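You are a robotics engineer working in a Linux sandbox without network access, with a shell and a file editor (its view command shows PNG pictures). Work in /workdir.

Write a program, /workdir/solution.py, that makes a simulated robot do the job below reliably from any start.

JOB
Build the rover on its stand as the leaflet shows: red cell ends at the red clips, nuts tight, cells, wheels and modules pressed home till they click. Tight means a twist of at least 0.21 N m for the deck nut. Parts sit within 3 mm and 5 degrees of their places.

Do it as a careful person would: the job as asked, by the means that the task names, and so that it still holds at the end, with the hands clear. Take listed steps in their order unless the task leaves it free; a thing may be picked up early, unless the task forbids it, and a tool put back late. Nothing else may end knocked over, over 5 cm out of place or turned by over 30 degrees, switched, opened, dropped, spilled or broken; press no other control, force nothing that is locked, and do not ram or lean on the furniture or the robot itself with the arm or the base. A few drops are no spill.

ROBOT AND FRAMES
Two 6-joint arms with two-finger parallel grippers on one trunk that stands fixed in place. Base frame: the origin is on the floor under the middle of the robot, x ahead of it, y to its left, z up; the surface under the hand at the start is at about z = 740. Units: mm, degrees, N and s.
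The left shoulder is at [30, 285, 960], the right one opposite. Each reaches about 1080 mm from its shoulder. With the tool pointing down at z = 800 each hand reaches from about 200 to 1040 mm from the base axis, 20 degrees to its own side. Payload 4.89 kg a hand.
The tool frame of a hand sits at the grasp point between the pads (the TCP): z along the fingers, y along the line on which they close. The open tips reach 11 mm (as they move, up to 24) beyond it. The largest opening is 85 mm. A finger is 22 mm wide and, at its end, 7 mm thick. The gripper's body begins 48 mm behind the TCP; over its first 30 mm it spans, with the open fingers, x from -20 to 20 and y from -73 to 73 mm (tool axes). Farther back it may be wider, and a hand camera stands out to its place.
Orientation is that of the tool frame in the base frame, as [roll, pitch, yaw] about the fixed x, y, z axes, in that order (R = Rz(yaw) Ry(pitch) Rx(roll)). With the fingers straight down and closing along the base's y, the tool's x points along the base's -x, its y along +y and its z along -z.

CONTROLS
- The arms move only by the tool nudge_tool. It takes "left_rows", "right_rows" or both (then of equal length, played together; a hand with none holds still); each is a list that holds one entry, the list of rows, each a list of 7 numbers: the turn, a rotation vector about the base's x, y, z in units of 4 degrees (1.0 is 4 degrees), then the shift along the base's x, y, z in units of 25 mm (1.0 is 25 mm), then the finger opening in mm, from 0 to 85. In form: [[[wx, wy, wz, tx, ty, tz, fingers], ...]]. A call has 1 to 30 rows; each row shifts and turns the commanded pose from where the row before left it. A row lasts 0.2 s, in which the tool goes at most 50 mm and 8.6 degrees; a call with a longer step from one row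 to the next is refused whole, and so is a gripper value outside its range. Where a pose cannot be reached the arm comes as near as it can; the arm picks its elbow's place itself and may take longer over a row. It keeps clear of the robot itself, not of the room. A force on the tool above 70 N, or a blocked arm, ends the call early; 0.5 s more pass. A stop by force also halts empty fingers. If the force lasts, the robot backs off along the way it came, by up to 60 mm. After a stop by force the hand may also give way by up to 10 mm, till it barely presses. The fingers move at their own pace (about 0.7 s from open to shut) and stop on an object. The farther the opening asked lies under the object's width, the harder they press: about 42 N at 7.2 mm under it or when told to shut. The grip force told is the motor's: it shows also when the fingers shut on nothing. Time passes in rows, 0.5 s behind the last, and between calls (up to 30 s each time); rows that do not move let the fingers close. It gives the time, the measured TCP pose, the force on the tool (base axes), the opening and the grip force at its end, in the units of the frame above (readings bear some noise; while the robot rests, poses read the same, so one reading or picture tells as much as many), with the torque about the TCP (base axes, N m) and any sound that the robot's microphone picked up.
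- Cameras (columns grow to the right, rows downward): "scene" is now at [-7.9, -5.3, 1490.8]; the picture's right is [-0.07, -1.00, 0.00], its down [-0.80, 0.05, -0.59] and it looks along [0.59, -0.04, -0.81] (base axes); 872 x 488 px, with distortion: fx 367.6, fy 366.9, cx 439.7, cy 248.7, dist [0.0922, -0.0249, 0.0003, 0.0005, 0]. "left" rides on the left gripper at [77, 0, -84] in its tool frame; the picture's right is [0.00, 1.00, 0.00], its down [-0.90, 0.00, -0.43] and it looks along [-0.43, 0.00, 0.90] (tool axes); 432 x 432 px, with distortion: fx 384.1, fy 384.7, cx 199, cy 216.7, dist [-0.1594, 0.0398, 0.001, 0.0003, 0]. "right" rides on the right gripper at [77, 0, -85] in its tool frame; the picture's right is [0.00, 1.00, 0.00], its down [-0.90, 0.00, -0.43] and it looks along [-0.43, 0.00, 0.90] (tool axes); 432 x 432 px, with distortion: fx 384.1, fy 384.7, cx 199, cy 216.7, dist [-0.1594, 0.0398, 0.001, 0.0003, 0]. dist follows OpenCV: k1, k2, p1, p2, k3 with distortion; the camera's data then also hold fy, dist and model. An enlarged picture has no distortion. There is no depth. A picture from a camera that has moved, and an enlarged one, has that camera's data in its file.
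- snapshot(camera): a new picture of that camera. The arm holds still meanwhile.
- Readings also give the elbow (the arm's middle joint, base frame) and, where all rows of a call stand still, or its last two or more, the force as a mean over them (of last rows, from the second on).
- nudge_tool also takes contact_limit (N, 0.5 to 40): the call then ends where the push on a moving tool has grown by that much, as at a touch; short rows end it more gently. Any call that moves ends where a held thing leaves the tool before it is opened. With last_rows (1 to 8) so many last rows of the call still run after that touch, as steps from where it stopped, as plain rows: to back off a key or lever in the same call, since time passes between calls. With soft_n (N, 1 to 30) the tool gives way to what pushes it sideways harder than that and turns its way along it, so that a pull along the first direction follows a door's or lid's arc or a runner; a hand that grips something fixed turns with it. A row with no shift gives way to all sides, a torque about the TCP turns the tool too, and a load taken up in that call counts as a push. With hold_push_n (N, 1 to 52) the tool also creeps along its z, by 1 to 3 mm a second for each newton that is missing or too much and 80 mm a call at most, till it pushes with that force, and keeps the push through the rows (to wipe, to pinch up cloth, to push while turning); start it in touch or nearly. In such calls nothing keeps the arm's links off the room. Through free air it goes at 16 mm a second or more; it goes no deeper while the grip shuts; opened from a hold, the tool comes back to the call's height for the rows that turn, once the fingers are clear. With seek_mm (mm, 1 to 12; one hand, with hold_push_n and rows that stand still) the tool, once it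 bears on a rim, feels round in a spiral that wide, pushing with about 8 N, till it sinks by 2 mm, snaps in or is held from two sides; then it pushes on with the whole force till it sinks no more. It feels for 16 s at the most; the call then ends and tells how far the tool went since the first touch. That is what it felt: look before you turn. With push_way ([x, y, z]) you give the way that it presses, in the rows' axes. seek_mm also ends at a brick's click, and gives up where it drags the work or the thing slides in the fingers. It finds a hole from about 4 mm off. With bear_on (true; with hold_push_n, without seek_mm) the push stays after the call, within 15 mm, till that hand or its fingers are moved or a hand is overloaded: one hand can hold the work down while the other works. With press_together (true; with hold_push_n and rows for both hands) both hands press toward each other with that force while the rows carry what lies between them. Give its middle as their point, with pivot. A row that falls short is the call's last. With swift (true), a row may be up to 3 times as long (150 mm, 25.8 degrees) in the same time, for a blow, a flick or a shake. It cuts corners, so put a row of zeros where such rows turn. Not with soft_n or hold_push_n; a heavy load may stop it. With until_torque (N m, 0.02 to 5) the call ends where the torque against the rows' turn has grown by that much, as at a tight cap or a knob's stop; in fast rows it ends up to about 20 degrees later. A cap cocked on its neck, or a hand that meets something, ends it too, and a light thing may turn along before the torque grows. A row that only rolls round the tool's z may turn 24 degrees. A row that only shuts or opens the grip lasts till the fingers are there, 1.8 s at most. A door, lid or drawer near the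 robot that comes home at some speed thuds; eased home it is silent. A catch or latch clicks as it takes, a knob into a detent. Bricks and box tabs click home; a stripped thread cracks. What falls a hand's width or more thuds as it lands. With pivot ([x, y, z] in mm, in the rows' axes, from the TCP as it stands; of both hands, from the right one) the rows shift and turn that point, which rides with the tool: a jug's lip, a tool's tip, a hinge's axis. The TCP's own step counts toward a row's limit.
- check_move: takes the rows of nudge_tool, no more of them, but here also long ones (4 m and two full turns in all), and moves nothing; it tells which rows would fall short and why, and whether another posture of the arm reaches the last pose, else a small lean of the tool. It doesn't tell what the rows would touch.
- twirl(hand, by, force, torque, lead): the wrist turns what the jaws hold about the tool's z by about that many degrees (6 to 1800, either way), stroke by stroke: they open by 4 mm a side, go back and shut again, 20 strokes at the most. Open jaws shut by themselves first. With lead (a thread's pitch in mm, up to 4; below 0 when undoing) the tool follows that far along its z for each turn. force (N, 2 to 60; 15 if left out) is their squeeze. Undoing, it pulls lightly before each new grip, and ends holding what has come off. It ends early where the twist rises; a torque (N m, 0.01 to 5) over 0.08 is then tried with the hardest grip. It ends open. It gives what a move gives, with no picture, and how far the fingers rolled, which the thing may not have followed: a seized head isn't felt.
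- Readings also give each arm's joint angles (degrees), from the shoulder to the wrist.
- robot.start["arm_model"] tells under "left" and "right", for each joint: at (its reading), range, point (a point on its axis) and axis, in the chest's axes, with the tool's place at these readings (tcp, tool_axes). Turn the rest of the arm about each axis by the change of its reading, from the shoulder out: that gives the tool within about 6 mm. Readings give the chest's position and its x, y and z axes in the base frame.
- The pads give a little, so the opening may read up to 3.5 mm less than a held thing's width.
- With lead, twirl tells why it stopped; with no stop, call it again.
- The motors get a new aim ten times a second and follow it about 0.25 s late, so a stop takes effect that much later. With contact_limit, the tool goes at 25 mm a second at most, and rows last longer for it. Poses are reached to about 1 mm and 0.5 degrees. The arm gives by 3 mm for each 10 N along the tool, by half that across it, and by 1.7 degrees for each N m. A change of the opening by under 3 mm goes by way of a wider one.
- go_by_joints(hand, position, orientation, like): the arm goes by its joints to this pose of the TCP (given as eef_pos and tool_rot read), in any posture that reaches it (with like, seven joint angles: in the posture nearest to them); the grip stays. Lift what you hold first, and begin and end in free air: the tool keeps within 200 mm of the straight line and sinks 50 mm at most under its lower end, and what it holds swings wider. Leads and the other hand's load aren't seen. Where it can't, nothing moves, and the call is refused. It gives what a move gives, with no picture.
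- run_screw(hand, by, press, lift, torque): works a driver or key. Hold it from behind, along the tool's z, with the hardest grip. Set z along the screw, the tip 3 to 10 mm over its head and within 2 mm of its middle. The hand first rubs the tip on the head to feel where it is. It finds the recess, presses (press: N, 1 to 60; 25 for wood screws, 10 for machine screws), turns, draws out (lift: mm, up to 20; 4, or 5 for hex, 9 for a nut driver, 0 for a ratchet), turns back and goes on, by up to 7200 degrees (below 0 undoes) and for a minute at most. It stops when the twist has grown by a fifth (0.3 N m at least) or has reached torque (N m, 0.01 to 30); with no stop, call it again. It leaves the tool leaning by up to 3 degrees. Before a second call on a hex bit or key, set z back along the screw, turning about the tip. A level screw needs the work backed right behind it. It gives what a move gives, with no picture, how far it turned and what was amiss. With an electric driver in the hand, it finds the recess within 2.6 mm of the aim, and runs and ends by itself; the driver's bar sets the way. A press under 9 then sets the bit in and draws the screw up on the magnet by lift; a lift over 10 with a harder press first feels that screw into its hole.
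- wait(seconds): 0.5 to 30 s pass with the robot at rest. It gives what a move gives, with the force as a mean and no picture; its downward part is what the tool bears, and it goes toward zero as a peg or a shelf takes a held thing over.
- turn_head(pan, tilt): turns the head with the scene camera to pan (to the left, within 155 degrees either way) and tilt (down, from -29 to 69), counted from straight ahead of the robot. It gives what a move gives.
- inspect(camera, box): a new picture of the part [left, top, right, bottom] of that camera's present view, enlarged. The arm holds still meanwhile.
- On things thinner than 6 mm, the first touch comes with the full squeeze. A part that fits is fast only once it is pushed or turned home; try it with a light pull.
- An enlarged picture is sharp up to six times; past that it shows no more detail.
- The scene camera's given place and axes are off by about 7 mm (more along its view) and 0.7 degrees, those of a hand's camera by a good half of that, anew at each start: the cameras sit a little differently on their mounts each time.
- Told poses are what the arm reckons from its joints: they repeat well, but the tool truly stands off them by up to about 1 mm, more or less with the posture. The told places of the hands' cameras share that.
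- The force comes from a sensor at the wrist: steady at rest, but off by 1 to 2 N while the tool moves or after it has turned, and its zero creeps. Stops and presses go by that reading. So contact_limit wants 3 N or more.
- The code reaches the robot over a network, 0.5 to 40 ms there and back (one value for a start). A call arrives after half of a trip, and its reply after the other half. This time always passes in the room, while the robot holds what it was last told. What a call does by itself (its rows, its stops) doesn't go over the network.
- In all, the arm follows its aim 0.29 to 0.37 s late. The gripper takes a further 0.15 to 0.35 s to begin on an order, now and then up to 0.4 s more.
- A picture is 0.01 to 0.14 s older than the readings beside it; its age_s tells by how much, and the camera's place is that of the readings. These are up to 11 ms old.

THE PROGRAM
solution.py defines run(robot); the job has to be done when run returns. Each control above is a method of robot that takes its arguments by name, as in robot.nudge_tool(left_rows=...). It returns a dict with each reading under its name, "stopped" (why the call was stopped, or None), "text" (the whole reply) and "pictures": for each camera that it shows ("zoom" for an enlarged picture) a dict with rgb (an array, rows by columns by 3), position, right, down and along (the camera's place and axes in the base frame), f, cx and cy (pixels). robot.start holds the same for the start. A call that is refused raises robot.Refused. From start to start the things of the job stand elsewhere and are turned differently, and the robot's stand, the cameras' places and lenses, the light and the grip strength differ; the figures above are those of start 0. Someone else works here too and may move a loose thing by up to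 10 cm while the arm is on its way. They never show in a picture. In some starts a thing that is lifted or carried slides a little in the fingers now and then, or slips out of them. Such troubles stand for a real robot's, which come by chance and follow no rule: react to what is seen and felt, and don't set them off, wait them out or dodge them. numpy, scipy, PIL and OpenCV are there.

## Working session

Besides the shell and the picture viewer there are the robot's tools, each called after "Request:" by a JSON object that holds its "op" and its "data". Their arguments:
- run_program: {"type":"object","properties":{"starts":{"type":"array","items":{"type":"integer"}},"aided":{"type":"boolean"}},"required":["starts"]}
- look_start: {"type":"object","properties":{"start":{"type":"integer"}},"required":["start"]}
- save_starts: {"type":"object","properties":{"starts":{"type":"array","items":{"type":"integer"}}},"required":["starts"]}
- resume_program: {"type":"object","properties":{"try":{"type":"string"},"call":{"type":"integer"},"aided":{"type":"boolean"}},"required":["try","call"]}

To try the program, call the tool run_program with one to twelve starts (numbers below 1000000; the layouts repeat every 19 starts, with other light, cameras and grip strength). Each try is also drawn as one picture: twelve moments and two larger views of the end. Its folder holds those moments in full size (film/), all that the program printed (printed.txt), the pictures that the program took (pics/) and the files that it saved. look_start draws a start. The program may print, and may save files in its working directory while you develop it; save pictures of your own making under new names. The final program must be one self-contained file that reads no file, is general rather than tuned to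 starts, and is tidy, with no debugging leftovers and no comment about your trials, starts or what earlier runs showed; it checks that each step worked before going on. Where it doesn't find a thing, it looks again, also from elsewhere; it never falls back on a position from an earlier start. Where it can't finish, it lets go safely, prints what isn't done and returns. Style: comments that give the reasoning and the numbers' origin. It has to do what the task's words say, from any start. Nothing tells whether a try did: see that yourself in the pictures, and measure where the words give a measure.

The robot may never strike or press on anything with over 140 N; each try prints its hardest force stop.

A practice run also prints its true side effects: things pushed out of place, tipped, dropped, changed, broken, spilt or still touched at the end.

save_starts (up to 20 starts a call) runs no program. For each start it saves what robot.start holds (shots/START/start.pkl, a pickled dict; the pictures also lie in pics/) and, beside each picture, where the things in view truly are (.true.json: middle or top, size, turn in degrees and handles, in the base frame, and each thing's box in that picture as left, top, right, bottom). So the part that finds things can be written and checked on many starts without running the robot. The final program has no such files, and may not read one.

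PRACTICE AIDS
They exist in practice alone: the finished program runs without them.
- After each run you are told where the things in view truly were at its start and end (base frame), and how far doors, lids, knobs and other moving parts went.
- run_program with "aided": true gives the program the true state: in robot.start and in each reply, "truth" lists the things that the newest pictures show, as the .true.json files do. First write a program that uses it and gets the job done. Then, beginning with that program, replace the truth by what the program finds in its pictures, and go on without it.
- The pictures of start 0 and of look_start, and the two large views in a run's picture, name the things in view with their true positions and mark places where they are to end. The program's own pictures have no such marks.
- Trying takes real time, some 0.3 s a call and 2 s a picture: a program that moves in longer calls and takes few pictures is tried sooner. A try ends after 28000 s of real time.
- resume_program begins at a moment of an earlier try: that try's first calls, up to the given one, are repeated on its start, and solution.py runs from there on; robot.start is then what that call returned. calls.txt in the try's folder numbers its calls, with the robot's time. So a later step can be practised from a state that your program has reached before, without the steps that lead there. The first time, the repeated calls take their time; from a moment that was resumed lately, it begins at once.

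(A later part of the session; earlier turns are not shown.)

```bash
cd /workdir; cat src/60_build.py; cat dev/drops.py; cat dev/lg.sh
```

```text
# ------------------------------------------------------------------------------------ the build

PITCH, THREAD = 1.25, 7.4       # the studs are M8, and a nut meets the thread this far above the deck
TIGHT = 0.3                     # N m, with a margin over the 0.21 asked
PUSH = 9                        # enough for every click; the mat slides from 11 N, a gripped part from 15
ATTEMPTS = 10                   # for each part
ASIDE = (0, 0.5, -0.5, 1, -1, 0.25, -0.25, 1.5, -1.5, 0.75, -0.75, 2, -2)       # tries at a slot with 0.8 mm of play
LOOKOUT = 60                    # from this height the camera sees the rover under a held wheel


def places():
    """The places in the order of the leaflet's steps, in the rover's frame."""
    studs, corners = (STUD_X, -STUD_X), [(x, side) for side in (1, -1) for x in (STUD_X, -STUD_X)]
    # Slanting fingers would meet the pockets' walls, so a spacer may slide the last bit by itself.
    spacer_turns = [frame(EZ * drop) @ twin for drop in (0, 6, 12) for twin in SPACER.twins]
    return [
        *(Place(SPACER, frame((x, 0, 10)), 50, 60, 25, turns=spacer_turns) for x in studs),
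        *(Place(CELL, frame((x, 0.5, 9)), 20, 0) for x in (CELL_X, -CELL_X)),       # its red end has a nub
        Place(LINE, frame((-105.2, 0, 0)), 14, 0),
        *(Place(MOTOR, frame((x, side * POCKET_Y, 10), turn(EZ * (90 - 90 * side))), 20, 15, 3.3) for x, side in corners),
        Place(DECK, frame((0, 0, DECK_Z)), 30, 15, 8),
        *(Place(NUT, frame((x, 0, DECK_TOP + 7)), 24, 0, 13) for x in studs),
        *(Place(WHEEL, frame((x, side * 65, 10), turn(EX * 90)), 20, 60, way=-side * EY) for x, side in corners),
        Place(BOARD, frame((0, 0, DECK_TOP)), 14, 0),
        Place(BEACON, frame((94, 0, DECK_TOP)), 14, 0),
        Place(SONAR, frame((-94, 0, DECK_TOP)), 14, 0),
    ]


class Builder:
    def __init__(self, robot):
        self.robot, self.readings = robot, dict(robot.start)
        self.arms = [Arm(robot, side, self.readings) for side in ('left', 'right')]     # the busy one first
        self.arms[0].other, self.arms[1].other = self.arms[::-1]
        self.bench = self.wide = self.held = None       # held: the plan by which the load was taken
        self.scene_mount, self.scene_gains = np.eye(4), np.ones(3)
        self.failed, self.laid_out, self.faults = [], [], []
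        self.sought = 0                                 # how many of the lost parts have been hunted for

    # ---- getting about

    def is_free(self, arm, way, opening):
        """Whether the hand, its load and the arm keep clear of everything along a route."""
        # The floor counts as 36 mm higher: a part not yet seen may stand that tall.
        obstacles = self.bench.things() + FLOOR.at(shifted(self.bench.rover, 36 * EZ))
        neighbour = arm.other.body(arm.other.joints)
        # In steps of 10 mm no finger can pass through a stud unnoticed, even as it opens or shuts.
        poses = [pose for (a, _), (b, _) in zip(way, way[1:]) for pose in between(a, b, 10)]
        widths = np.linspace(arm.width, opening, int(abs(opening - arm.width) / 25 + 1.9))
        return (all(arm.clears(joints, obstacles, neighbour) for _, joints in way[1:])
                and all(clearance(obstacles, width, pose) >= 7 for width in widths for pose in poses)
                and (not arm.load or all(gap(obstacles, arm.load.kind, pose @ arm.load.pose) >= 7 for pose in poses)))

    def find_way(self, arm, goal, opening):
        """Routes up, across and down to a pose, or None.

        A load is carried low, in case it slips; an empty hand that has far to go passes over everything.
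        """
        start = arm.pose
        low = (20, 40, 60) if arm.load or np.linalg.norm(goal[:2, 3] - start[:2, 3]) < 30 else ()
        for height, detour in itertools.product((*low, 90, 120, 170, 240), (0, 1, 2)):
            corners = [shifted(pose, EZ * max(0, self.bench.rover[2, 3] + height - pose[2, 3])) for pose in (start, goal)]
            if detour == 1:                             # set the hand upright for the way across
                corners[1:1] = [frame(pose[:3, 3], upright(pose)) for pose in corners]
            if detour == 2:                             # go by the middle of the table
                middle = self.bench.rover[:3, 3] + (-60, 100 * arm.sign, height)
                corners.insert(1, frame(middle, upright(start)))
            legs, joints = [], arm.joints
            for a, b in zip([start, *corners], [*corners, goal]):
                legs.append(arm.route(a, b, joints, 30))
                if legs[-1] is None:
                    break
                joints = legs[-1][-1][1]
            if legs[-1] and self.is_free(arm, sum(legs[1:-1], legs[0][-1:]), arm.width if opening is None else opening):
                return [[pose for pose, _ in leg] for leg in legs]
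        return None

    def travel(self, arm, goal, opening=None):
        legs = self.find_way(arm, goal, opening)
        if not legs:
            raise Trouble(f'there is no free way for the {arm.side} arm')
        for number, leg in enumerate(legs):
            if number == 1 and opening is not None:
                arm.opening = opening
            if number == 1 or np.abs(twist_between(arm.pose, leg[-1])).max() > 2:
                # A load comes down gently: something may have fallen or been put where it is going.
                arm.follow(leg, **({'contact_limit': 8} if arm.load and leg is legs[-1] else {}))

    def use(self, arm):
        """Clear the table for one arm: the other waits out to its side."""
        if np.linalg.norm(arm.other.pose[:3, 3] - arm.other.aside[:3, 3]) > 20:
            self.travel(arm.other, arm.other.aside)
        self.arms = [arm, arm.other]

    def raise_hands(self):
        """Both hands high and ahead of their shoulders, where they hide nothing from the head."""
        for arm in self.arms:
            goal = frame((560, arm.sign * 330, 1150), pointing())
            if self.bench:
                self.travel(arm, goal)
            else:
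                arm.line(goal)

    # ---- looking

    def zoom(self, centre, xs, ys, zs):
        """An enlarged view from the head of a region round a point."""
        pixels = self.wide.project(centre + np.array(list(itertools.product(xs, ys, zs))))
        box = np.clip([pixels.min(0) - 5, pixels.max(0) + 5], 0, self.wide.size).astype(int).ravel().tolist()
        return View(self.robot.inspect(camera='scene', box=box)['pictures']['zoom'], self.scene_mount, self.scene_gains)

    def overview(self):
        """Views of the mat's two halves and of the table round them."""
        return [self.zoom(self.bench.rover[:3, 3], (-280, 230), (-60 * side, 540 * side), (TABLE_Z, 0)) for side in (1, -1)]

    def find_rover(self):
        """Find the chassis and the leaflet from the head, turning it if need be; give the view."""
        for head in (None, (0, 55), (25, 55), (-25, 55), (0, 40)):
            if head:
                self.robot.turn_head(pan=head[0], tilt=head[1])
            self.wide = View(self.robot.snapshot(camera='scene')['pictures']['scene'])
            spots = self.wide.on_level(blobs(self.wide, PLATE, None), PLATE_HEIGHT)
            for spot in spots[np.linalg.norm(spots[:, :2] - (600, 0), axis=1) < 400][:2]:
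                view = self.zoom(spot, (-150, 400), (-250, 250), (TABLE_Z, 120))
                rover, score = find_chassis(view)
                if score > LIKELY:
                    self.scene_gains = mat_gains(view, rover)
                    view.balance(self.scene_gains)
                    self.bench = Bench(rover, find_leaflet(view, rover))
                    return view
        raise Trouble('the chassis is not to be seen')

    def touch(self, arm, point, reach):
        """Feel with shut fingers for a top within reach of that point's height; give how much higher it is."""
        above = frame(point + EZ * (fingertip(0) + reach), upright(arm.pose))
        self.travel(arm, above, opening=0)
        felt = arm.feel(shifted(above, -2 * reach * EZ), step=2)
        rise = arm.pose[2, 3] - fingertip(0) - point[2]
        arm.line(backed(arm.pose, HOVER))
        if not felt:
            raise Trouble('nothing was felt where something should be')
        return rise

    def calibrate_hand(self, arm, first):
        """Find how a hand's camera sits, from views of the chassis; the first hand also places the rover.

        Turning the hand between views tells the camera's place from the rover's; shifting it tells their turns apart.
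        """
        self.use(arm)
        rover, views, match = self.bench.rover, [], 0
        spread = (0.3, 0.3, 2, 20, 20, 3) if first else (0.1, 0.1, 0.1, 0.7, 0.7, 0.7)
        for distance, y, yaw, tilt in ((300, 0, 0, -20), (240, 70, 0, 10), (240, -70, 0, 10), (240, 0, -75 * arm.sign, 0),
                                       (240, 0, 75 * arm.sign, 0), (240, 0, 150 * arm.sign, -10)):
            pose = arm.facing(rover[:3, 3] + y * EY, distance, pointing(yaw, tilt))
            if not self.find_way(arm, pose, 85):
                continue
            self.travel(arm, pose, opening=85)
            views.append(arm.look())
            if len(views) == 1:
                arm.gains = mat_gains(views[0], rover)
                views[0].balance(arm.gains)
            if match < SURE:                            # no good fit so far: start afresh from this view
                for view in views:
                    view.pose = view.told
                seen, score = find_chassis(views[-1])
                rover = seen if score > FAINT else self.bench.rover
            rover, arm.mount, match = calibrate(views, rover, self.bench.rover, spread, (12, 9, 6, 4, 2.5, 1.5))
        if first and match > 0.3:
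            self.bench.rover = rover
            self.travel(arm, frame(rover[:3, 3] + 100 * EZ, pointing()))
            self.bench.rover = shifted(rover, EZ * self.touch(arm, rover[:3, 3], 20))   # the plate's middle is bare
            spread = (0.3, 0.3, 2, 20, 20, 0.05)
        rover, arm.mount, match = calibrate(views, rover, self.bench.rover, spread, (3, 2, 1.5, 1, 0.7))
        if match < 0.3:
            raise Trouble(f'the {arm.side} camera does not make out the chassis')
        if first:
            self.bench.rover = rover
        return views

    def prepare(self):
        """Find the rover, calibrate the three cameras on it and find all parts."""
        self.raise_hands()
        views = [self.find_rover(), *self.overview()]
        seen = self.bench.rover
        for arm in self.arms:                           # clear of the other arm's work, and of the walls
            arm.aside = frame((350, seen[1, 3] + arm.sign * 500, 1050), pointing())
            arm.parked = arm.body(arm.solve(arm.aside))
        self.arms.sort(key=lambda arm: -arm.sign * seen[1, 3])
        close = [view for k, arm in enumerate(list(self.arms)) for view in self.calibrate_hand(arm, k == 0)]
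        for view in views:
            view.pose = shifted(view.pose, self.bench.rover[:3, 3] - seen[:3, 3])
        self.scene_mount = calibrate(views, self.bench.rover, self.bench.rover, (0.01,) * 6, (4, 3, 2, 1.5, 1), 2)[1]
        self.bench.leaflet = find_leaflet(views[0], self.bench.rover)
        self.bench.search(views[1:])
        self.bench.search(close[1::2])
        self.hunt(KINDS, lambda: not any(map(self.bench.missing, KINDS)))

    def survey(self):
        """Look over the whole table again from the head, and give up parts that have plainly gone."""
        self.raise_hands()
        views = self.overview()
        self.bench.follow_rover(views, None, 16)
        for part in list(self.bench.loose):
            others = self.bench.things(but=part).near(part.middle(), 200)
            spread = resting_spread(part.pose, part.kind, 2, 2)
            scores = [settle([view], part.kind, part.pose, others, spread)[1]
                      for view in views if shown(view, part.kind, part.pose, others) > 0.8]
            if max(scores, default=1) < FAINT:
                self.bench.lose(part)
        return views

    def peer(self, point, distance, yaws=(0, 60, -60, 120, -120)):
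        """A view of a point through one hand's camera, in a list; empty if no hand gets there."""
        arms = sorted(self.arms, key=lambda arm: -arm.sign * (point[1] - self.bench.rover[1, 3]) - 150 * (arm is self.arms[0]))
        for yaw, tilt, arm in itertools.product(yaws, (5, -20, 25), arms):
            pose = arm.facing(point, distance, pointing(yaw, tilt))
            joints = arm.solve(pose)
            if joints is not None and arm.clears(joints, self.bench.things(), arm.other.parked):
                self.use(arm)
                if self.find_way(arm, pose, 85):
                    self.travel(arm, pose, opening=85)
                    return [arm.look()]
        return []

    def hunt(self, kinds, enough):
        """Look for missing parts: at the doubtful places, from the head, then all over the table."""
        grid = [(x, side * y, MAT_Z) for side in (1, -1) for y in (110, 330, 550) for x in (-190, -10, 170)]
        visited = []
        for spot in [None, *apply(self.bench.rover, grid)]:
            for _ in range(3 if spot is None else 1):
                doubts = [part for part in self.bench.doubts if part.kind in kinds and self.bench.missing(part.kind)
                          and not any(part.kind is other.kind and part.overlaps(other) for other in visited)]
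                if doubts and not enough():
                    visited.append(max(doubts, key=lambda part: part.score))
                    self.bench.search(self.peer(visited[-1].middle(), 280 if visited[-1].score == 1 else 200))
            if enough():
                break
            self.bench.search(self.survey() if spot is None else self.peer(spot, 260))
        self.bench.doubts = [part for part in self.bench.doubts if self.bench.missing(part.kind) and part not in visited]

    def examine(self, part, yaws=(0, 60, -60, 120, -120)):
        """Measure a part from close above; give whether it is there."""
        return all(self.bench.measure(view, part) for view in self.peer(part.middle(), 170, yaws))

    def gather(self, kind):
        """Make sure of the loose parts of a kind: those that seem to lie oddly get a close look."""
        for part in self.bench.parts(kind):
            if not part.examined and (part.tipped() > 10 or part.score < 0.3 or self.bench.on_mat(part.middle()) < 0):
                self.examine(part)
        # A part that has gone astray may lie in the way, even on the rover, so it is sought at once.
        astray, self.sought = [part.kind for part in self.bench.lost[self.sought:]], len(self.bench.lost)
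        self.hunt([kind, *astray], lambda: self.bench.parts(kind) and not any(map(self.bench.missing, astray)))

    # ---- choosing

    def choose(self, place):
        """The best plan among the loose parts of that kind, or None."""
< truncated lines 260-367 >
...       if plan.slide.any():
            arm.line(shifted(arm.pose, plan.slide), 6)
        return plan

    def let_go(self, arm):
        """Open a little and draw the fingers back; give the pose in which the part was left."""
        pose, arm.load = arm.pose @ arm.load.pose, None
        arm.grip(arm.width + PLAY)
        arm.line(backed(arm.pose, HOVER), 8)
        return pose

    def lay(self, arm, pose):
        """Set the load down with the hand at about that pose; a touch tells the height."""
        self.travel(arm, shifted(pose, 14 * EZ))
        arm.feel(shifted(pose, -3 * EZ), step=1.5)
        part, left = self.held.part, self.let_go(arm)
        sunk = min(0, gap(FLOOR.at(self.bench.rover), part.kind, left))         # the arm gave way by that much
        part.pose, part.examined = shifted(left, -sunk * EZ), False
        self.bench.loose.append(part)
        self.bench.measure(arm.look(), part)

    def sight(self, arm):
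        """Measure the load in the fingers and the rover in one picture, so that the camera's errors cancel.

        Give the rover's pose as it is seen.
        """
        view, load, built = arm.look(), arm.load, self.bench.built().at(self.bench.rover)
        kind, taken, shaded = load.kind, arm.pose @ load.pose, view.lenient(0.5)
        shaded.set_mat(MAT.at(self.bench.rover))
        # How deep it sits is known from the grasp far better than one picture can tell.
        spread = stiffness_of(load.pose, kind, (0.5, 2, 0.7, 1.5, 0.7, 0.2))
        best = Part(kind, *settle([shaded], kind, taken, built, spread, (3, 2, 1.5, 1, 0.7, 0.5)))
        if best.score < LIKELY or np.linalg.norm(best.middle() - apply(taken, kind.middle)) > 1.6 or turned(best.pose, taken) > 3:
            # It has slid: downward most likely, and it may have swivelled between the pads.
            closing, found = arm.pose[:3, 1], [Part(kind, best.pose, 0.85 * best.score)]
            level = frame(arm.pose[:3, 3] + fingertip(arm.width) * arm.pose[:3, 2],
                          np.array([unit(np.cross(closing, EZ)), closing, EZ]).T)
            for drop, swivel in itertools.product((0, 4, 8), (0, -15, 15)):
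                guess = frame(-drop * EZ, turn(swivel * EY)) @ inverse(level) @ taken
                spread = stiffness_of(guess, kind, (1, 10, 1, 1, 0.7, 3))
                found.append(Part(kind, *settle([shaded], kind, level @ guess, built, spread, (4, 3, 2, 1.5, 1, 0.7, 0.5))))
            best = max(found, key=lambda part: part.score)
        if best.score < FAINT:
            raise Trouble(f'the {kind.name} is not seen in the fingers')
        load.pose, load.score = inverse(arm.pose) @ best.pose, best.score
        for reach in (4, 16):
            rover = self.bench.follow_rover([view], best.solid(), reach)
            if rover is not None:
                return rover
        raise Trouble('the rover is not where it was')

    def sink_motor(self, arm, place, put):
        """Feel a motor into its pocket one wall at a time; give whether it has gone in.

        Pressing would wedge it, and a spiral search drags the loose chassis along.
        """
        across, outward, way = place.pose[:3, 0], place.pose[:3, 1], place.way
        put = shifted(put, 4 * outward)                 # here it clears the high inner wall
        # A touch on top of a side wall shows how deep it really sits in the fingers.
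        put = place.short(put, arm.probe(shifted(put, 2.5 * across), way) - WALL)
        if not any(arm.probe(shifted(put, aside * across), way) < WALL - 2.2 for aside in ASIDE):
            return False
        # Now it lies between the side walls, on the low outer one: in to the inner wall, and down along it.
        for _ in range(6):
            arm.follow([place.short(arm.aim, 1.3)])
            arm.feel(shifted(arm.aim, -7 * outward), limit=3, step=0.7)
            arm.feel(shifted(arm.aim, (arm.short_of(put, way) + 1.5) * way - 0.2 * outward), step=1.2)
            if arm.short_of(put, way) < place.catch:
                return True
        return False

    def insert(self, arm, place, put):
        """Bring the load home from just short of its place; give whether it may be let go."""
        kind, way = place.kind, place.way
        arm.trim(place.short(put, place.travel - 2))
        arm.clicked = False
        if kind is MOTOR:
            return self.sink_motor(arm, place, put)
        arm.feel(place.short(put, -1), step=1.2)
        # A cell that is off lengthwise wedges on an end clip, 12 mm short; its side clips, at 6, give way.
        if kind is CELL and arm.short_of(put, way) > 9:
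            if not any(arm.probe(shifted(put, aside * place.pose[:3, 1]), way) < 9 for aside in ASIDE[1:]):
                return False
        if place.catch:
            # A nut stops on its thread; a spacer or the deck drops the last few mm by itself.
            if arm.short_of(put, way) > (place.catch if kind is NUT else 4):
                arm.press(way, 8, seek_mm=4)
            return arm.short_of(put, way) < place.catch
        arm.press(way, PUSH)
        if not arm.clicked:
            arm.press(way, PUSH, seek_mm=4)
            arm.press(way, PUSH + 5 * (kind is not WHEEL and not arm.clicked))
        return arm.clicked

    def inspect(self, arm, part):
        """Measure a part just fitted; give it as it really sits, in the base frame, and whether that is right."""
        kind, views = part.kind, [arm.look()]
        for again in (True, False):
            self.bench.follow_rover(views[-1:], part.solid().at(self.bench.rover), 4)
            wanted, built = self.bench.rover @ part.pose, self.bench.built().at(self.bench.rover)
            # Its stud or pocket holds it sideways; what can go wrong is its height and its tilt.
            spread = stiffness_of(part.pose, kind, (5, 5, 2, 0.5, 0.5, 3))
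            seen = Part(kind, *settle([view.lenient() for view in views], kind, wanted, built, spread, (5, 4, 2.5, 1.5, 1, 0.7)))
            rise = (apply(seen.pose, kind.skin) - apply(wanted, kind.skin))[:, 2].max()
            right = seen.score > FAINT / 2 and rise < 2.5 + kind.radius / 50
            if right or not again:
                return seen, right
            views += self.peer(apply(wanted, kind.middle), 170, (60, -60, 0))

    def tighten(self, arm, nut):
        """Run the held nut down its stud till it lies on the deck and takes the twist."""
        spot, arm.load = (arm.pose @ arm.load.pose)[:2, 3], None
        arm.grip(arm.width + PLAY)
        # With their tips at the nut's middle, the open fingers pass over the deck's peg and header.
        level = (self.bench.rover @ nut.pose)[2, 3]
        down = frame((*spot, level + fingertip(28)), upright(arm.pose))
        arm.trim(shifted(down, THREAD * EZ))
        for _ in range(3):
            stopped = None
            for _ in range(5):                          # a call does two or three of the thread's six turns
                left = (arm.pose[2, 3] - down[2, 3] + 1.5) / PITCH * 360
                if not stopped and left > 60:
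                    stopped = arm.call('twirl', hand=arm.side, by=min(1800, left), lead=PITCH, torque=TIGHT)['stopped']
            arm.grip(max(arm.width, 28 + PLAY))         # not every kind of stop leaves the fingers open
            arm.line(backed(arm.pose, HOVER), 8)
            seen, right = self.inspect(arm, nut)
            if right and 'twist' in str(stopped):
                print(f'nut: {stopped}')
                return
            if seen.score < FAINT:
                self.bench.lose(seen)
                raise Trouble('the nut is not on its stud')
            self.use(arm)
            self.travel(arm, shifted(down, EZ * max(0.5, seen.pose[2, 3] - level)), opening=40)
        self.faults.append('a nut is not tight')        # it can't be lifted off again, so go on without it

    def leave_motor(self, arm, part):
        """Let go of a motor and give whether it is all the way down; if not, take hold of it again.

        One end may have stayed up on the pocket's wall, which a touch shows better than a picture.
        """
        pose, load = arm.pose, arm.load
        self.let_go(arm)
        if self.touch(arm, (self.bench.rover @ part.pose)[:3, 3] + 10 * EZ, 9) < 2:
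            return True
        self.travel(arm, backed(pose, HOVER), self.held.opening)
        arm.feel(pose, step=3)
        arm.load = load
        arm.grip(self.held.width - 10)
        if not self.held.fits(arm.width):
            raise Trouble('the motor does not sit right')
        return False

    def seat(self, plan, place):
        """Fit the load in a place of the rover."""
        arm, kind, part = plan.arm, place.kind, Part(place.kind, place.pose)
        start = plan.place.short(plan.put, place.travel)
        for _ in range(3):
            # A wheel in front of its shaft would hide the rover, so it is sighted from higher up.
            self.travel(arm, shifted(start, EZ * LOOKOUT * (kind is WHEEL)))
            rover = self.sight(arm)
            there, put = place.at(rover), rover @ place.pose @ plan.turn @ inverse(arm.load.pose)
            if turned(put, plan.put) > 5 and Planner(self.bench, plan.part).entry(plan.width, there, put) < 0.5:
                raise Trouble(f'the {kind.name} sits too crooked in the fingers')
            if self.insert(arm, there, put) and (kind is not MOTOR or self.leave_motor(arm, part)):
                break
            start = there.short(put, place.travel)
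            arm.line(there.short(arm.aim, place.travel - arm.short_of(put, there.way)), 4)
        else:
            raise Trouble(f'the {kind.name} does not go home')
        if kind is NUT:
            self.tighten(arm, part)
        elif kind is not MOTOR:
            self.let_go(arm)
        if kind in (SPACER, DECK):                      # these don't click, so see that they are down
            seen, right = self.inspect(arm, part)
            if not right:
                self.bench.loose.append(seen)
                raise Trouble(f'the {kind.name} does not sit right')
        self.bench.fitted.append(part)

    def recover(self):
        """After a mishap: set down what the hand still holds, and draw it back."""
        arm = self.arms[0]
        arm.grip(arm.opening)                           # empty fingers close now
        if arm.load and self.held.fits(arm.width):
            part, shift = self.held.part, self.held.slide
            if part.middle()[2] > self.bench.rover[2, 3]:       # it came off the rover, and must not go back there
                shift = self.open_spots(part)[0] - (*part.middle()[:2], apply(part.pose, part.kind.skin)[:, 2].min())
            return self.lay(arm, shifted(self.held.pick, shift))
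        if arm.load:
            self.bench.lose(Part(arm.load.kind, arm.pose @ arm.load.pose))
            arm.load = None
        arm.grip(max(arm.opening, arm.width + PLAY))
        if arm.pose[2, 3] < self.bench.rover[2, 3] + 80:
            arm.line(backed(arm.pose, HOVER), 8)

    def mount(self, place):
        """Find a part for this place and fit it, going about it anew after each mishap."""
        kind, mishap, self.failed = place.kind, False, []
        for _ in range(ATTEMPTS):
            try:
                if mishap:
                    self.recover()
                    mishap = False
                self.gather(kind)
                if not self.bench.parts(kind):
                    break
                there = place.at(self.bench.rover)
                plan = self.choose(there)
                first = [part for part in self.in_the_way(there) if not plan or part is not plan.part]
                if plan and plan.cost > AWKWARD and plan.part not in self.laid_out:
                    first.append(plan.part)
                if self.lay_out(first):
                    continue
                blocking = [part for part in first if gap(kind.solid.at(there.pose), part.kind, part.pose) < -2]
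                if plan and not blocking:
                    return self.seat(self.take(plan), place)
                self.make_room(blocking or self.bench.parts(kind))
            except (Trouble, self.robot.Refused) as trouble:
                print(f'{kind.name}: {trouble}')
                mishap = True
        raise Trouble(f'no {kind.name} could be fitted')

    def build(self):
        todo = places()
        try:
            self.prepare()
            while todo:
                self.mount(todo[0])
                print(f'{todo.pop(0).kind.name} fitted at {self.readings["time_s"]:.0f} s')
            print('The rover is built' + ''.join(f', but {fault}' for fault in self.faults) + '.')
        except (Trouble, self.robot.Refused) as trouble:
            print(f'Giving up: {trouble}.  Not done:', ', '.join(place.kind.name for place in todo))
        for step in ([self.recover] if todo and self.bench else []) + [self.raise_hands]:
            try:
                step()
            except (Trouble, self.robot.Refused) as trouble:
                print(f'While clearing the hands: {trouble}')


def run(robot):
    Builder(robot).build()

# dev: staged drops, and go on after a failure
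ATTEMPTS = 8
_seat, _staged, _rng = Builder.seat, set(), []
def _dropping(self, plan, place):
    if not _rng: _rng.append(np.random.default_rng(int(abs(self.bench.rover[1, 3]) * 1000)))
    rng, kind, arm = _rng[0], place.kind, plan.arm
    share = {SONAR: 1, LINE: 1, WHEEL: 0.2, MOTOR: 0.45, DECK: 0.5, BOARD: 0.5, BEACON: 0.5}.get(kind, 0.35)
    first = id(place) not in _staged; _staged.add(id(place))
    if first and rng.random() < share:
        legs = self.find_way(arm, shifted(plan.place.short(plan.put, place.travel), EZ * LOOKOUT * (kind is WHEEL)), None)
        if legs:
            poses, mode = sum(legs, []), rng.random()
            tip = kind in (SONAR, LINE) and rng.random() < 0.7
            n = len(legs[0]) if tip else len(poses) if mode < 0.4 else int(rng.integers(max(1, len(poses) // 3), len(poses)))
            arm.follow(poses[:n])
            if tip:
                for a in rng.permutation([55, -55]):
                    goal = frame(arm.pose[:3, 3] + 10 * EZ, arm.pose[:3, :3] @ turn(EY * a))
                    if self.find_way(arm, goal, None):
                        self.travel(arm, goal); break
            at = apply(inverse(self.bench.rover), apply(arm.pose @ arm.load.pose, kind.middle)).round()
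            opening = arm.opening; arm.grip(arm.width + 9); arm.grip(opening)
            raise Trouble(f'STAGED DROP at {at} {"tipped" * tip}')
    return _seat(self, plan, place)
Builder.seat = _dropping
_mount, _fails = Builder.mount, []
def _going_on(self, place):
    try: _mount(self, place)
    except Trouble as e:
        print('FAILED', e); _fails.append(place.kind.name)
        if place.kind in (SPACER, DECK, MOTOR) or len(_fails) > 1: raise
        self.recover()
Builder.mount = _going_on
#!/bin/sh
cat /workdir/runs/$1*/printed.txt | grep -v "^ *$" | sed "s/  */ /g"
```

```bash
cd /workdir; sed -n 258,372p src/60_build.py; cat src/40_arm.py
```

```text
    def choose(self, place):
        """The best plan among the loose parts of that kind, or None."""
        best = None
        for part in sorted(self.bench.parts(place.kind), key=lambda p: np.linalg.norm(p.middle() - place.pose[:3, 3])):
            plan = Planner(self.bench, part, self.failed).plan(place, self.arms)
            if plan and (best is None or plan.cost < best.cost):
                best = plan
            if best and best.cost < 8 + place.slant / 5:
                break
        return best

    def open_spots(self, part):
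        """Spots on the mat to lay a part on, the best first: near it, near the rover and with room all round."""
        rover = self.bench.rover
        spots = apply(rover, [(x, y, MAT_Z) for x in range(-160, 101, 20) for y in range(-380, 381, 20)])
        obstacles = self.bench.things() + FLOOR.only(FLOOR.paints == WOOD).at(rover)
        room = np.minimum(obstacles.distances(spots).min(0), self.bench.on_mat(spots) + 30) - part.kind.radius
        costs = np.linalg.norm(spots - part.middle(), axis=1) + np.abs(spots[:, 1]) + 15 * np.maximum(0, 60 - room)
        return spots[np.argsort(costs)]

    def relay(self, part):
        """A plan that lays a part out in the open, as nearly the right way up as may be, or None."""
        kind, planner, spots = part.kind, Planner(self.bench, part, self.failed), self.open_spots(part)
        found, moves = [], self.laid_out.count(part)
        for up in kind.ups:
            tipped = Part(kind, kind.resting(up, 0, EZ)).tipped()
            # Moving it without righting it may bring it into reach, but counts for less each time.
            if tipped > max(0, part.tipped() + (30 if moves < 3 else -30)) + 1:
                continue
            # Slanting fingers may reach lower than a flat part, which then has to fall the last bit.
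            for spot in [spot + drop * EZ for drop in (0, 5, 10) for spot in spots[[0, 8]]]:
                pose = kind.resting(up, 0, spot)
                turns = [inverse(pose) @ kind.resting(up, yaw, spot) @ twin for yaw in range(0, 360, 30) for twin in kind.twins]
                plan = planner.plan(Place(kind, pose, 12, 60, turns=np.unique(np.round(turns, 4) + 0.0, axis=0)), self.arms)
                if plan:
                    found.append((plan.cost + (1 + moves) * tipped / 6, plan))
                    break
        return min(found, key=lambda f: f[0])[1] if found else None

    def lay_out(self, parts):
        """Lay out the first of these parts that can be moved; give whether one could."""
        for part in parts:
            plan = self.relay(part)
            if plan:
                plan = self.take(plan)
                self.lay(plan.arm, plan.put)
                self.laid_out.append(part)
                return True
        return False

    def in_the_way(self, place):
        """The loose parts that a part coming to this place would hit, or that a shaft or a wheel would wall in."""
        zones = [(place, 20 if place.kind is WHEEL else 2)]
        if place.kind is MOTOR:
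            wheels = [other.at(self.bench.rover) for other in places() if other.kind is WHEEL]
            zones.append((min(wheels, key=lambda wheel: np.linalg.norm(wheel.pose[:3, 3] - place.pose[:3, 3])), 20))
        return [part for part in self.bench.loose if self.laid_out.count(part) < 2
                and any(gap(zone.kind.solid.at(zone.short(zone.pose, back)), part.kind, part.pose) < margin
                        for zone, margin in zones for back in (0, zone.travel))]

    def make_room(self, parts):
        """None of these parts can go where it should: lay one out, or else one that is in its way."""
        if self.lay_out(parts + [other for other in self.bench.loose for part in parts
                                 if other not in parts and gap(other.solid(), part.kind, part.pose) < 35]):
            return
        for part in parts:                              # it may have been seen wrongly
            self.examine(part, np.roll((0, 60, -60, 120, -120), len(self.failed)))
        self.failed.append((None, np.eye(4)))
        raise Trouble(f'there is no way to grasp the {parts[0].kind.name}')

    # ---- handling

    def take(self, plan):
        """Look at the part from just above it and grasp it; give the plan as it was carried out."""
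        arm, part = plan.arm, plan.part
        self.failed.append((arm, plan.pick))
        if grazing(part.middle() - (plan.hover @ arm.camera)[:3, 3]) and not part.examined:
            self.use(arm)
            if not self.examine(part):
                raise Trouble(f'the {part.kind.name} is not where it was')
        self.use(arm)
        for _ in range(4):
            self.travel(arm, plan.hover, plan.opening)
            view = arm.look()
            if not self.bench.measure(view, part):
                raise Trouble(f'the {part.kind.name} is not where it was')
            for other in list(self.bench.loose):
                if other is not part and gap(other.solid(), part.kind, part.pose) < 45:
                    self.bench.measure(view, other)
            self.bench.search([view])
            plan = Planner(self.bench, part, self.failed[:-1]).plan(plan.place, [arm], hovering=True)
            if not plan:
                raise Trouble(f'the {part.kind.name} cannot be grasped as it lies')
            if turned(plan.hover, arm.pose) < 8 and np.linalg.norm(plan.hover[:3, 3] - arm.pose[:3, 3]) < 12:
                break
        else:
            self.travel(arm, plan.hover, plan.opening)
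        if arm.opening != plan.opening:
            arm.grip(plan.opening)
        arm.trim(plan.hover)
        if arm.feel(plan.pick, step=3) and np.linalg.norm(arm.pose[:3, 3] - plan.pick[:3, 3]) > 2:
            raise Trouble(f'something is in the way to the {part.kind.name}')
        # The pads centre the part and square it up; only the other errors of the hand's pose stay.
        hand = twisted(plan.pick, twist_between(plan.pick, arm.pose) * (0, 1, 0, 1, 0, 1))
        arm.grip(plan.width - 10)
        if not plan.fits(arm.width):
            raise Trouble(f'the {part.kind.name} is not in the fingers')
        self.bench.loose.remove(part)
        arm.load, self.held = Part(part.kind, inverse(hand) @ part.pose), plan
        if plan.slide.any():
            arm.line(shifted(arm.pose, plan.slide), 6)
        return plan

    def let_go(self, arm):
        """Open a little and draw the fingers back; give the pose in which the part was left."""


# ------------------------------------------------------------------------------------ the arms

DOWN = np.diag([-1.0, 1.0, -1.0])       # fingers straight down, camera on the robot's side


class Trouble(Exception):
    """A step did not go as planned."""


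def pointing(yaw=0, tilt=0):
    """The tool pointing down, turned by yaw and then tilted so as to raise its camera."""
    return turn(EZ * yaw) @ DOWN @ turn(EY * tilt)


def upright(pose):
    """The nearest rotation in which the tool points straight down."""
    return swing(pose[:3, 2], -EZ) @ pose[:3, :3]


def between(start, goal, step, long_way=False):
    """Poses on the straight way from start to goal, at most step mm and 8 degrees apart."""
    lean = turn_vector(swing(start[:3, 2], goal[:3, 2]))
    roll = turn_vector((turn(lean) @ start[:3, :3]).T @ goal[:3, :3])[2]
    roll -= long_way * np.copysign(360, roll)
    shift = goal[:3, 3] - start[:3, 3]
    count = int(max(np.linalg.norm(shift) / step, (np.linalg.norm(lean) + abs(roll)) / 8)) + 1
    return [frame(start[:3, 3] + share * shift, turn(lean * share) @ start[:3, :3] @ turn(EZ * roll * share))
            for share in np.arange(1, count + 1) / count]


class Arm:
    """One arm with its gripper and camera."""

    JOINTS = [0, 1, 3, 4, 5, 6]         # the readings have a seventh entry that never moves

    def __init__(self, robot, side, readings):
        self.robot, self.side, self.readings = robot, side, readings
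        self.sign = 1 if side == 'left' else -1
        self.opening, self.load, self.clicked = 85, None, False
        self.other = self.aside = self.parked = None    # the other arm; this one's waiting pose, and its body there
        self.aim = self.pose                            # the commanded pose, from which rows count
        self.mount, self.gains = np.eye(4), np.ones(3)
        self.camera = inverse(self.pose) @ View(robot.start['pictures'][side]).told
        model = robot.start['arm_model'][side]
        chest = frame(robot.start['chest position'], np.array(robot.start['chest axes']).T)
        self.zero, self.range = (np.array(model[key])[self.JOINTS] for key in ('at', 'range'))
        self.points = apply(chest, np.array(model['point'])[self.JOINTS])
        self.axes = unit(np.array(model['axis'])[self.JOINTS] @ chest[:3, :3].T)
        self.tool = chest @ frame(model['tcp'], np.array(model['tool_axes']).T)

    @property
    def pose(self):
        angles = self.readings[self.side + '_tool_rot']
        return frame(self.readings[self.side + '_eef_pos'], Rotation.from_euler('xyz', angles, degrees=True).as_matrix())

    @property
    def joints(self):
        return np.array(self.readings[self.side + '_joint angles'])[self.JOINTS]

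    @property
    def width(self):
        return self.readings[self.side + '_width']

    @property
    def force(self):
        return np.array(self.readings[self.side + '_contact_force'])

    def chain(self, joints):
        """The tool's pose at these joint angles, with a point on each joint's axis and that axis."""
        rotation, shift, points, axes = np.eye(3), np.zeros(3), [], []
        for point, axis, angle in zip(self.points, self.axes, joints - self.zero):
            points.append(rotation @ point + shift)
            axes.append(rotation @ axis)
            rotation = rotation @ turn(axis * angle)
            shift = points[-1] - rotation @ point
        return frame(shift, rotation) @ self.tool, np.array(points), np.array(axes)

    def leeway(self, joints):
        """How many degrees more than is needed they keep from the stops, and from a straight elbow or wrist."""
        room = np.minimum(joints - self.range[:, 0], self.range[:, 1] - joints) - (3, 3, 7, 3, 3, 3)
        return min(*room, 70 - abs(abs(joints[4]) - 90))

    def solve(self, goal, joints=None, spare=0):
        """Joint angles with that leeway for a pose, near the given ones or in the usual posture; or None."""
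        fresh = joints is None
        if fresh:
            roll = turn_vector(self.tool[:3, :3].T @ swing(goal[:3, 2], self.tool[:3, 2]) @ goal[:3, :3])[2]
            joints = self.zero + np.eye(6)[5] * roll * np.sign(self.axes[5] @ self.tool[:3, 2])
        for _ in range(30):
            pose, points, axes = self.chain(joints)
            # A radian counts as 300 mm; the damping keeps the steps small near full stretch.
            error = np.r_[goal[:3, 3] - pose[:3, 3], 300 * np.radians(turn_vector(goal[:3, :3] @ pose[:3, :3].T))]
            if np.linalg.norm(error) < 0.5:
                if fresh:
                    joints[5] = (joints[5] + 180) % 360 - 180
                return joints if self.leeway(joints) > spare else None
            jacobian = np.vstack([np.cross(axes, pose[:3, 3] - points).T, 300 * axes.T])
            step = np.degrees(jacobian.T @ np.linalg.solve(jacobian @ jacobian.T + 25 * np.eye(6), error))
            joints = joints + step * min(1, 20 / np.abs(step).max())
        return None

    def links(self, joints):
        """Points along the forearm and the wrist, which are about 55 mm in radius."""
        points = self.chain(joints)[1]
        return np.concatenate([np.linspace(a, b, 4) for a, b in zip(points[2:4], points[3:5])])

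    def body(self, joints):
        """The arm and the hand as rods thick enough to take in their housings and the camera."""
        pose, points, _ = self.chain(joints)
        points = [*points[1:], apply(pose, 20 * EZ)]
        return sum(rod(a, b, 95, HAND) for a, b in zip(points, points[1:]) if np.linalg.norm(b - a) > 1)

    def clears(self, joints, obstacles, neighbour):
        """Whether the links keep off the obstacles, and links and hand off the other arm's body."""
        pose, links = self.chain(joints)[0], self.links(joints)
        hand = apply(pose, np.outer((0, -80, -160), EZ))
        return obstacles.distances(links).min() > 65 and neighbour.distances(np.r_[links, hand]).min() > 100

    def route(self, start, goal, joints, step=40):
        """A straight way that the joints can follow, as (pose, joint angles) pairs, or None.

        The wrist turns less than a full circle, so it may have to roll the long way round.
        """
        for long_way in (False, True):
            found, angles = [], joints
            for pose in between(start, goal, step, long_way):
                angles = self.solve(pose, angles, min(0, self.leeway(joints) - 2))
                if angles is None:
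                    break
                found.append((pose, angles))
            else:
                return found
        return None

    def call(self, control, **arguments):
        reply = getattr(self.robot, control)(**arguments)
        self.readings.update(reply)
        self.aim = self.pose
        self.clicked |= any(line.startswith('heard') and ('snap' in line or 'click' in line)
                            for line in reply['text'].splitlines())
        return reply

    def play(self, poses, **options):
        """Go through these poses; give the reason if the move ended early."""
        poses = [self.aim, *poses]
        rows = [[*map(float, turn_vector(b[:3, :3] @ a[:3, :3].T) / 4), *map(float, (b[:3, 3] - a[:3, 3]) / 25),
                 float(self.opening)] for a, b in zip(poses, poses[1:])]
        for first in range(0, len(rows), 30):
            stopped = self.call('nudge_tool', **{self.side + '_rows': [rows[first:first + 30]]}, **options)['stopped']
            if stopped:
                return stopped
        # The joints move in steps that come to about 1 mm at the tool.  Correcting for such an
        # error in full would add it to the next one, so only a part of it is taken for sag.
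        error = twist_between(poses[-1], self.pose)
        if np.linalg.norm(error) < 1.4:
            self.aim = twisted(poses[-1], 0.3 * error)
        return None

    def follow(self, poses, **options):
        """Go through these poses in free air."""
        for _ in range(2):
            stopped = self.play([*poses, poses[-1]], **options)
            if stopped:
                raise Trouble(f'the {self.side} arm was stopped: {stopped}')
            error = twist_between(self.pose, poses[-1])
            if np.linalg.norm(error[3:]) < 12 and np.linalg.norm(error[:3]) < 4:
                return
            # The aim is not known if the hand began by bearing on something.
            poses, options = between(self.aim, poses[-1], 10), {'contact_limit': 8}
        raise Trouble(f'the {self.side} arm fell short of its aim')

    def line(self, goal, step=25):
        self.follow(between(self.aim, goal, step))

    def trim(self, goal):
        """Go to a pose nearby, as closely as the joints' steps allow."""
        for _ in range(3):
            self.line(goal, 10)
            if np.linalg.norm(twist_between(self.pose, goal)) < 0.9:
                break

    def feel(self, goal, limit=4, step=4):
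        """Go slowly toward a pose; give whether something was touched on the way."""
        return self.play(between(self.aim, goal, step), contact_limit=limit) is not None

    def short_of(self, pose, way):
        return float((pose[:3, 3] - self.pose[:3, 3]) @ way)

    def probe(self, pose, way):
        """Back off, get in line with a pose and feel toward it along a way; give how far short of it that ends."""
        self.follow([shifted(self.aim, -2 * way), shifted(pose, -(self.short_of(pose, way) + 2) * way)])
        self.feel(shifted(pose, 1.5 * way), step=1.2)
        return self.short_of(pose, way)

    def press(self, way, force, **options):
        """Push along a way with that force for 1.6 s, then take the load off.

        The arm gives by about 0.25 mm for each N, and would lunge that far when the fingers open.
        """
        self.play([self.aim] * 8, hold_push_n=force, push_way=way.tolist(), **options)
        self.play([shifted(self.aim, 0.25 * min(0, self.force @ way) * way)] * 2)

    def grip(self, opening):
        self.opening = float(np.clip(opening, 0, 85))
        self.play([self.aim] * 2)

    def look(self):
        """A view through the hand's camera; an enlargement of the whole picture has no distortion."""
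        rows, columns = self.robot.start['pictures'][self.side]['rgb'].shape[:2]
        picture = self.robot.inspect(camera=self.side, box=[0, 0, columns, rows])['pictures']['zoom']
        return View(picture, self.mount, self.gains, fingers(np.clip(self.width, 0, 85)).at(self.pose))

    def facing(self, point, distance, rotation):
        """The pose with that rotation from which the camera sees the point in its middle."""
        return frame(point - rotation @ apply(self.camera, EZ * distance), rotation)
```

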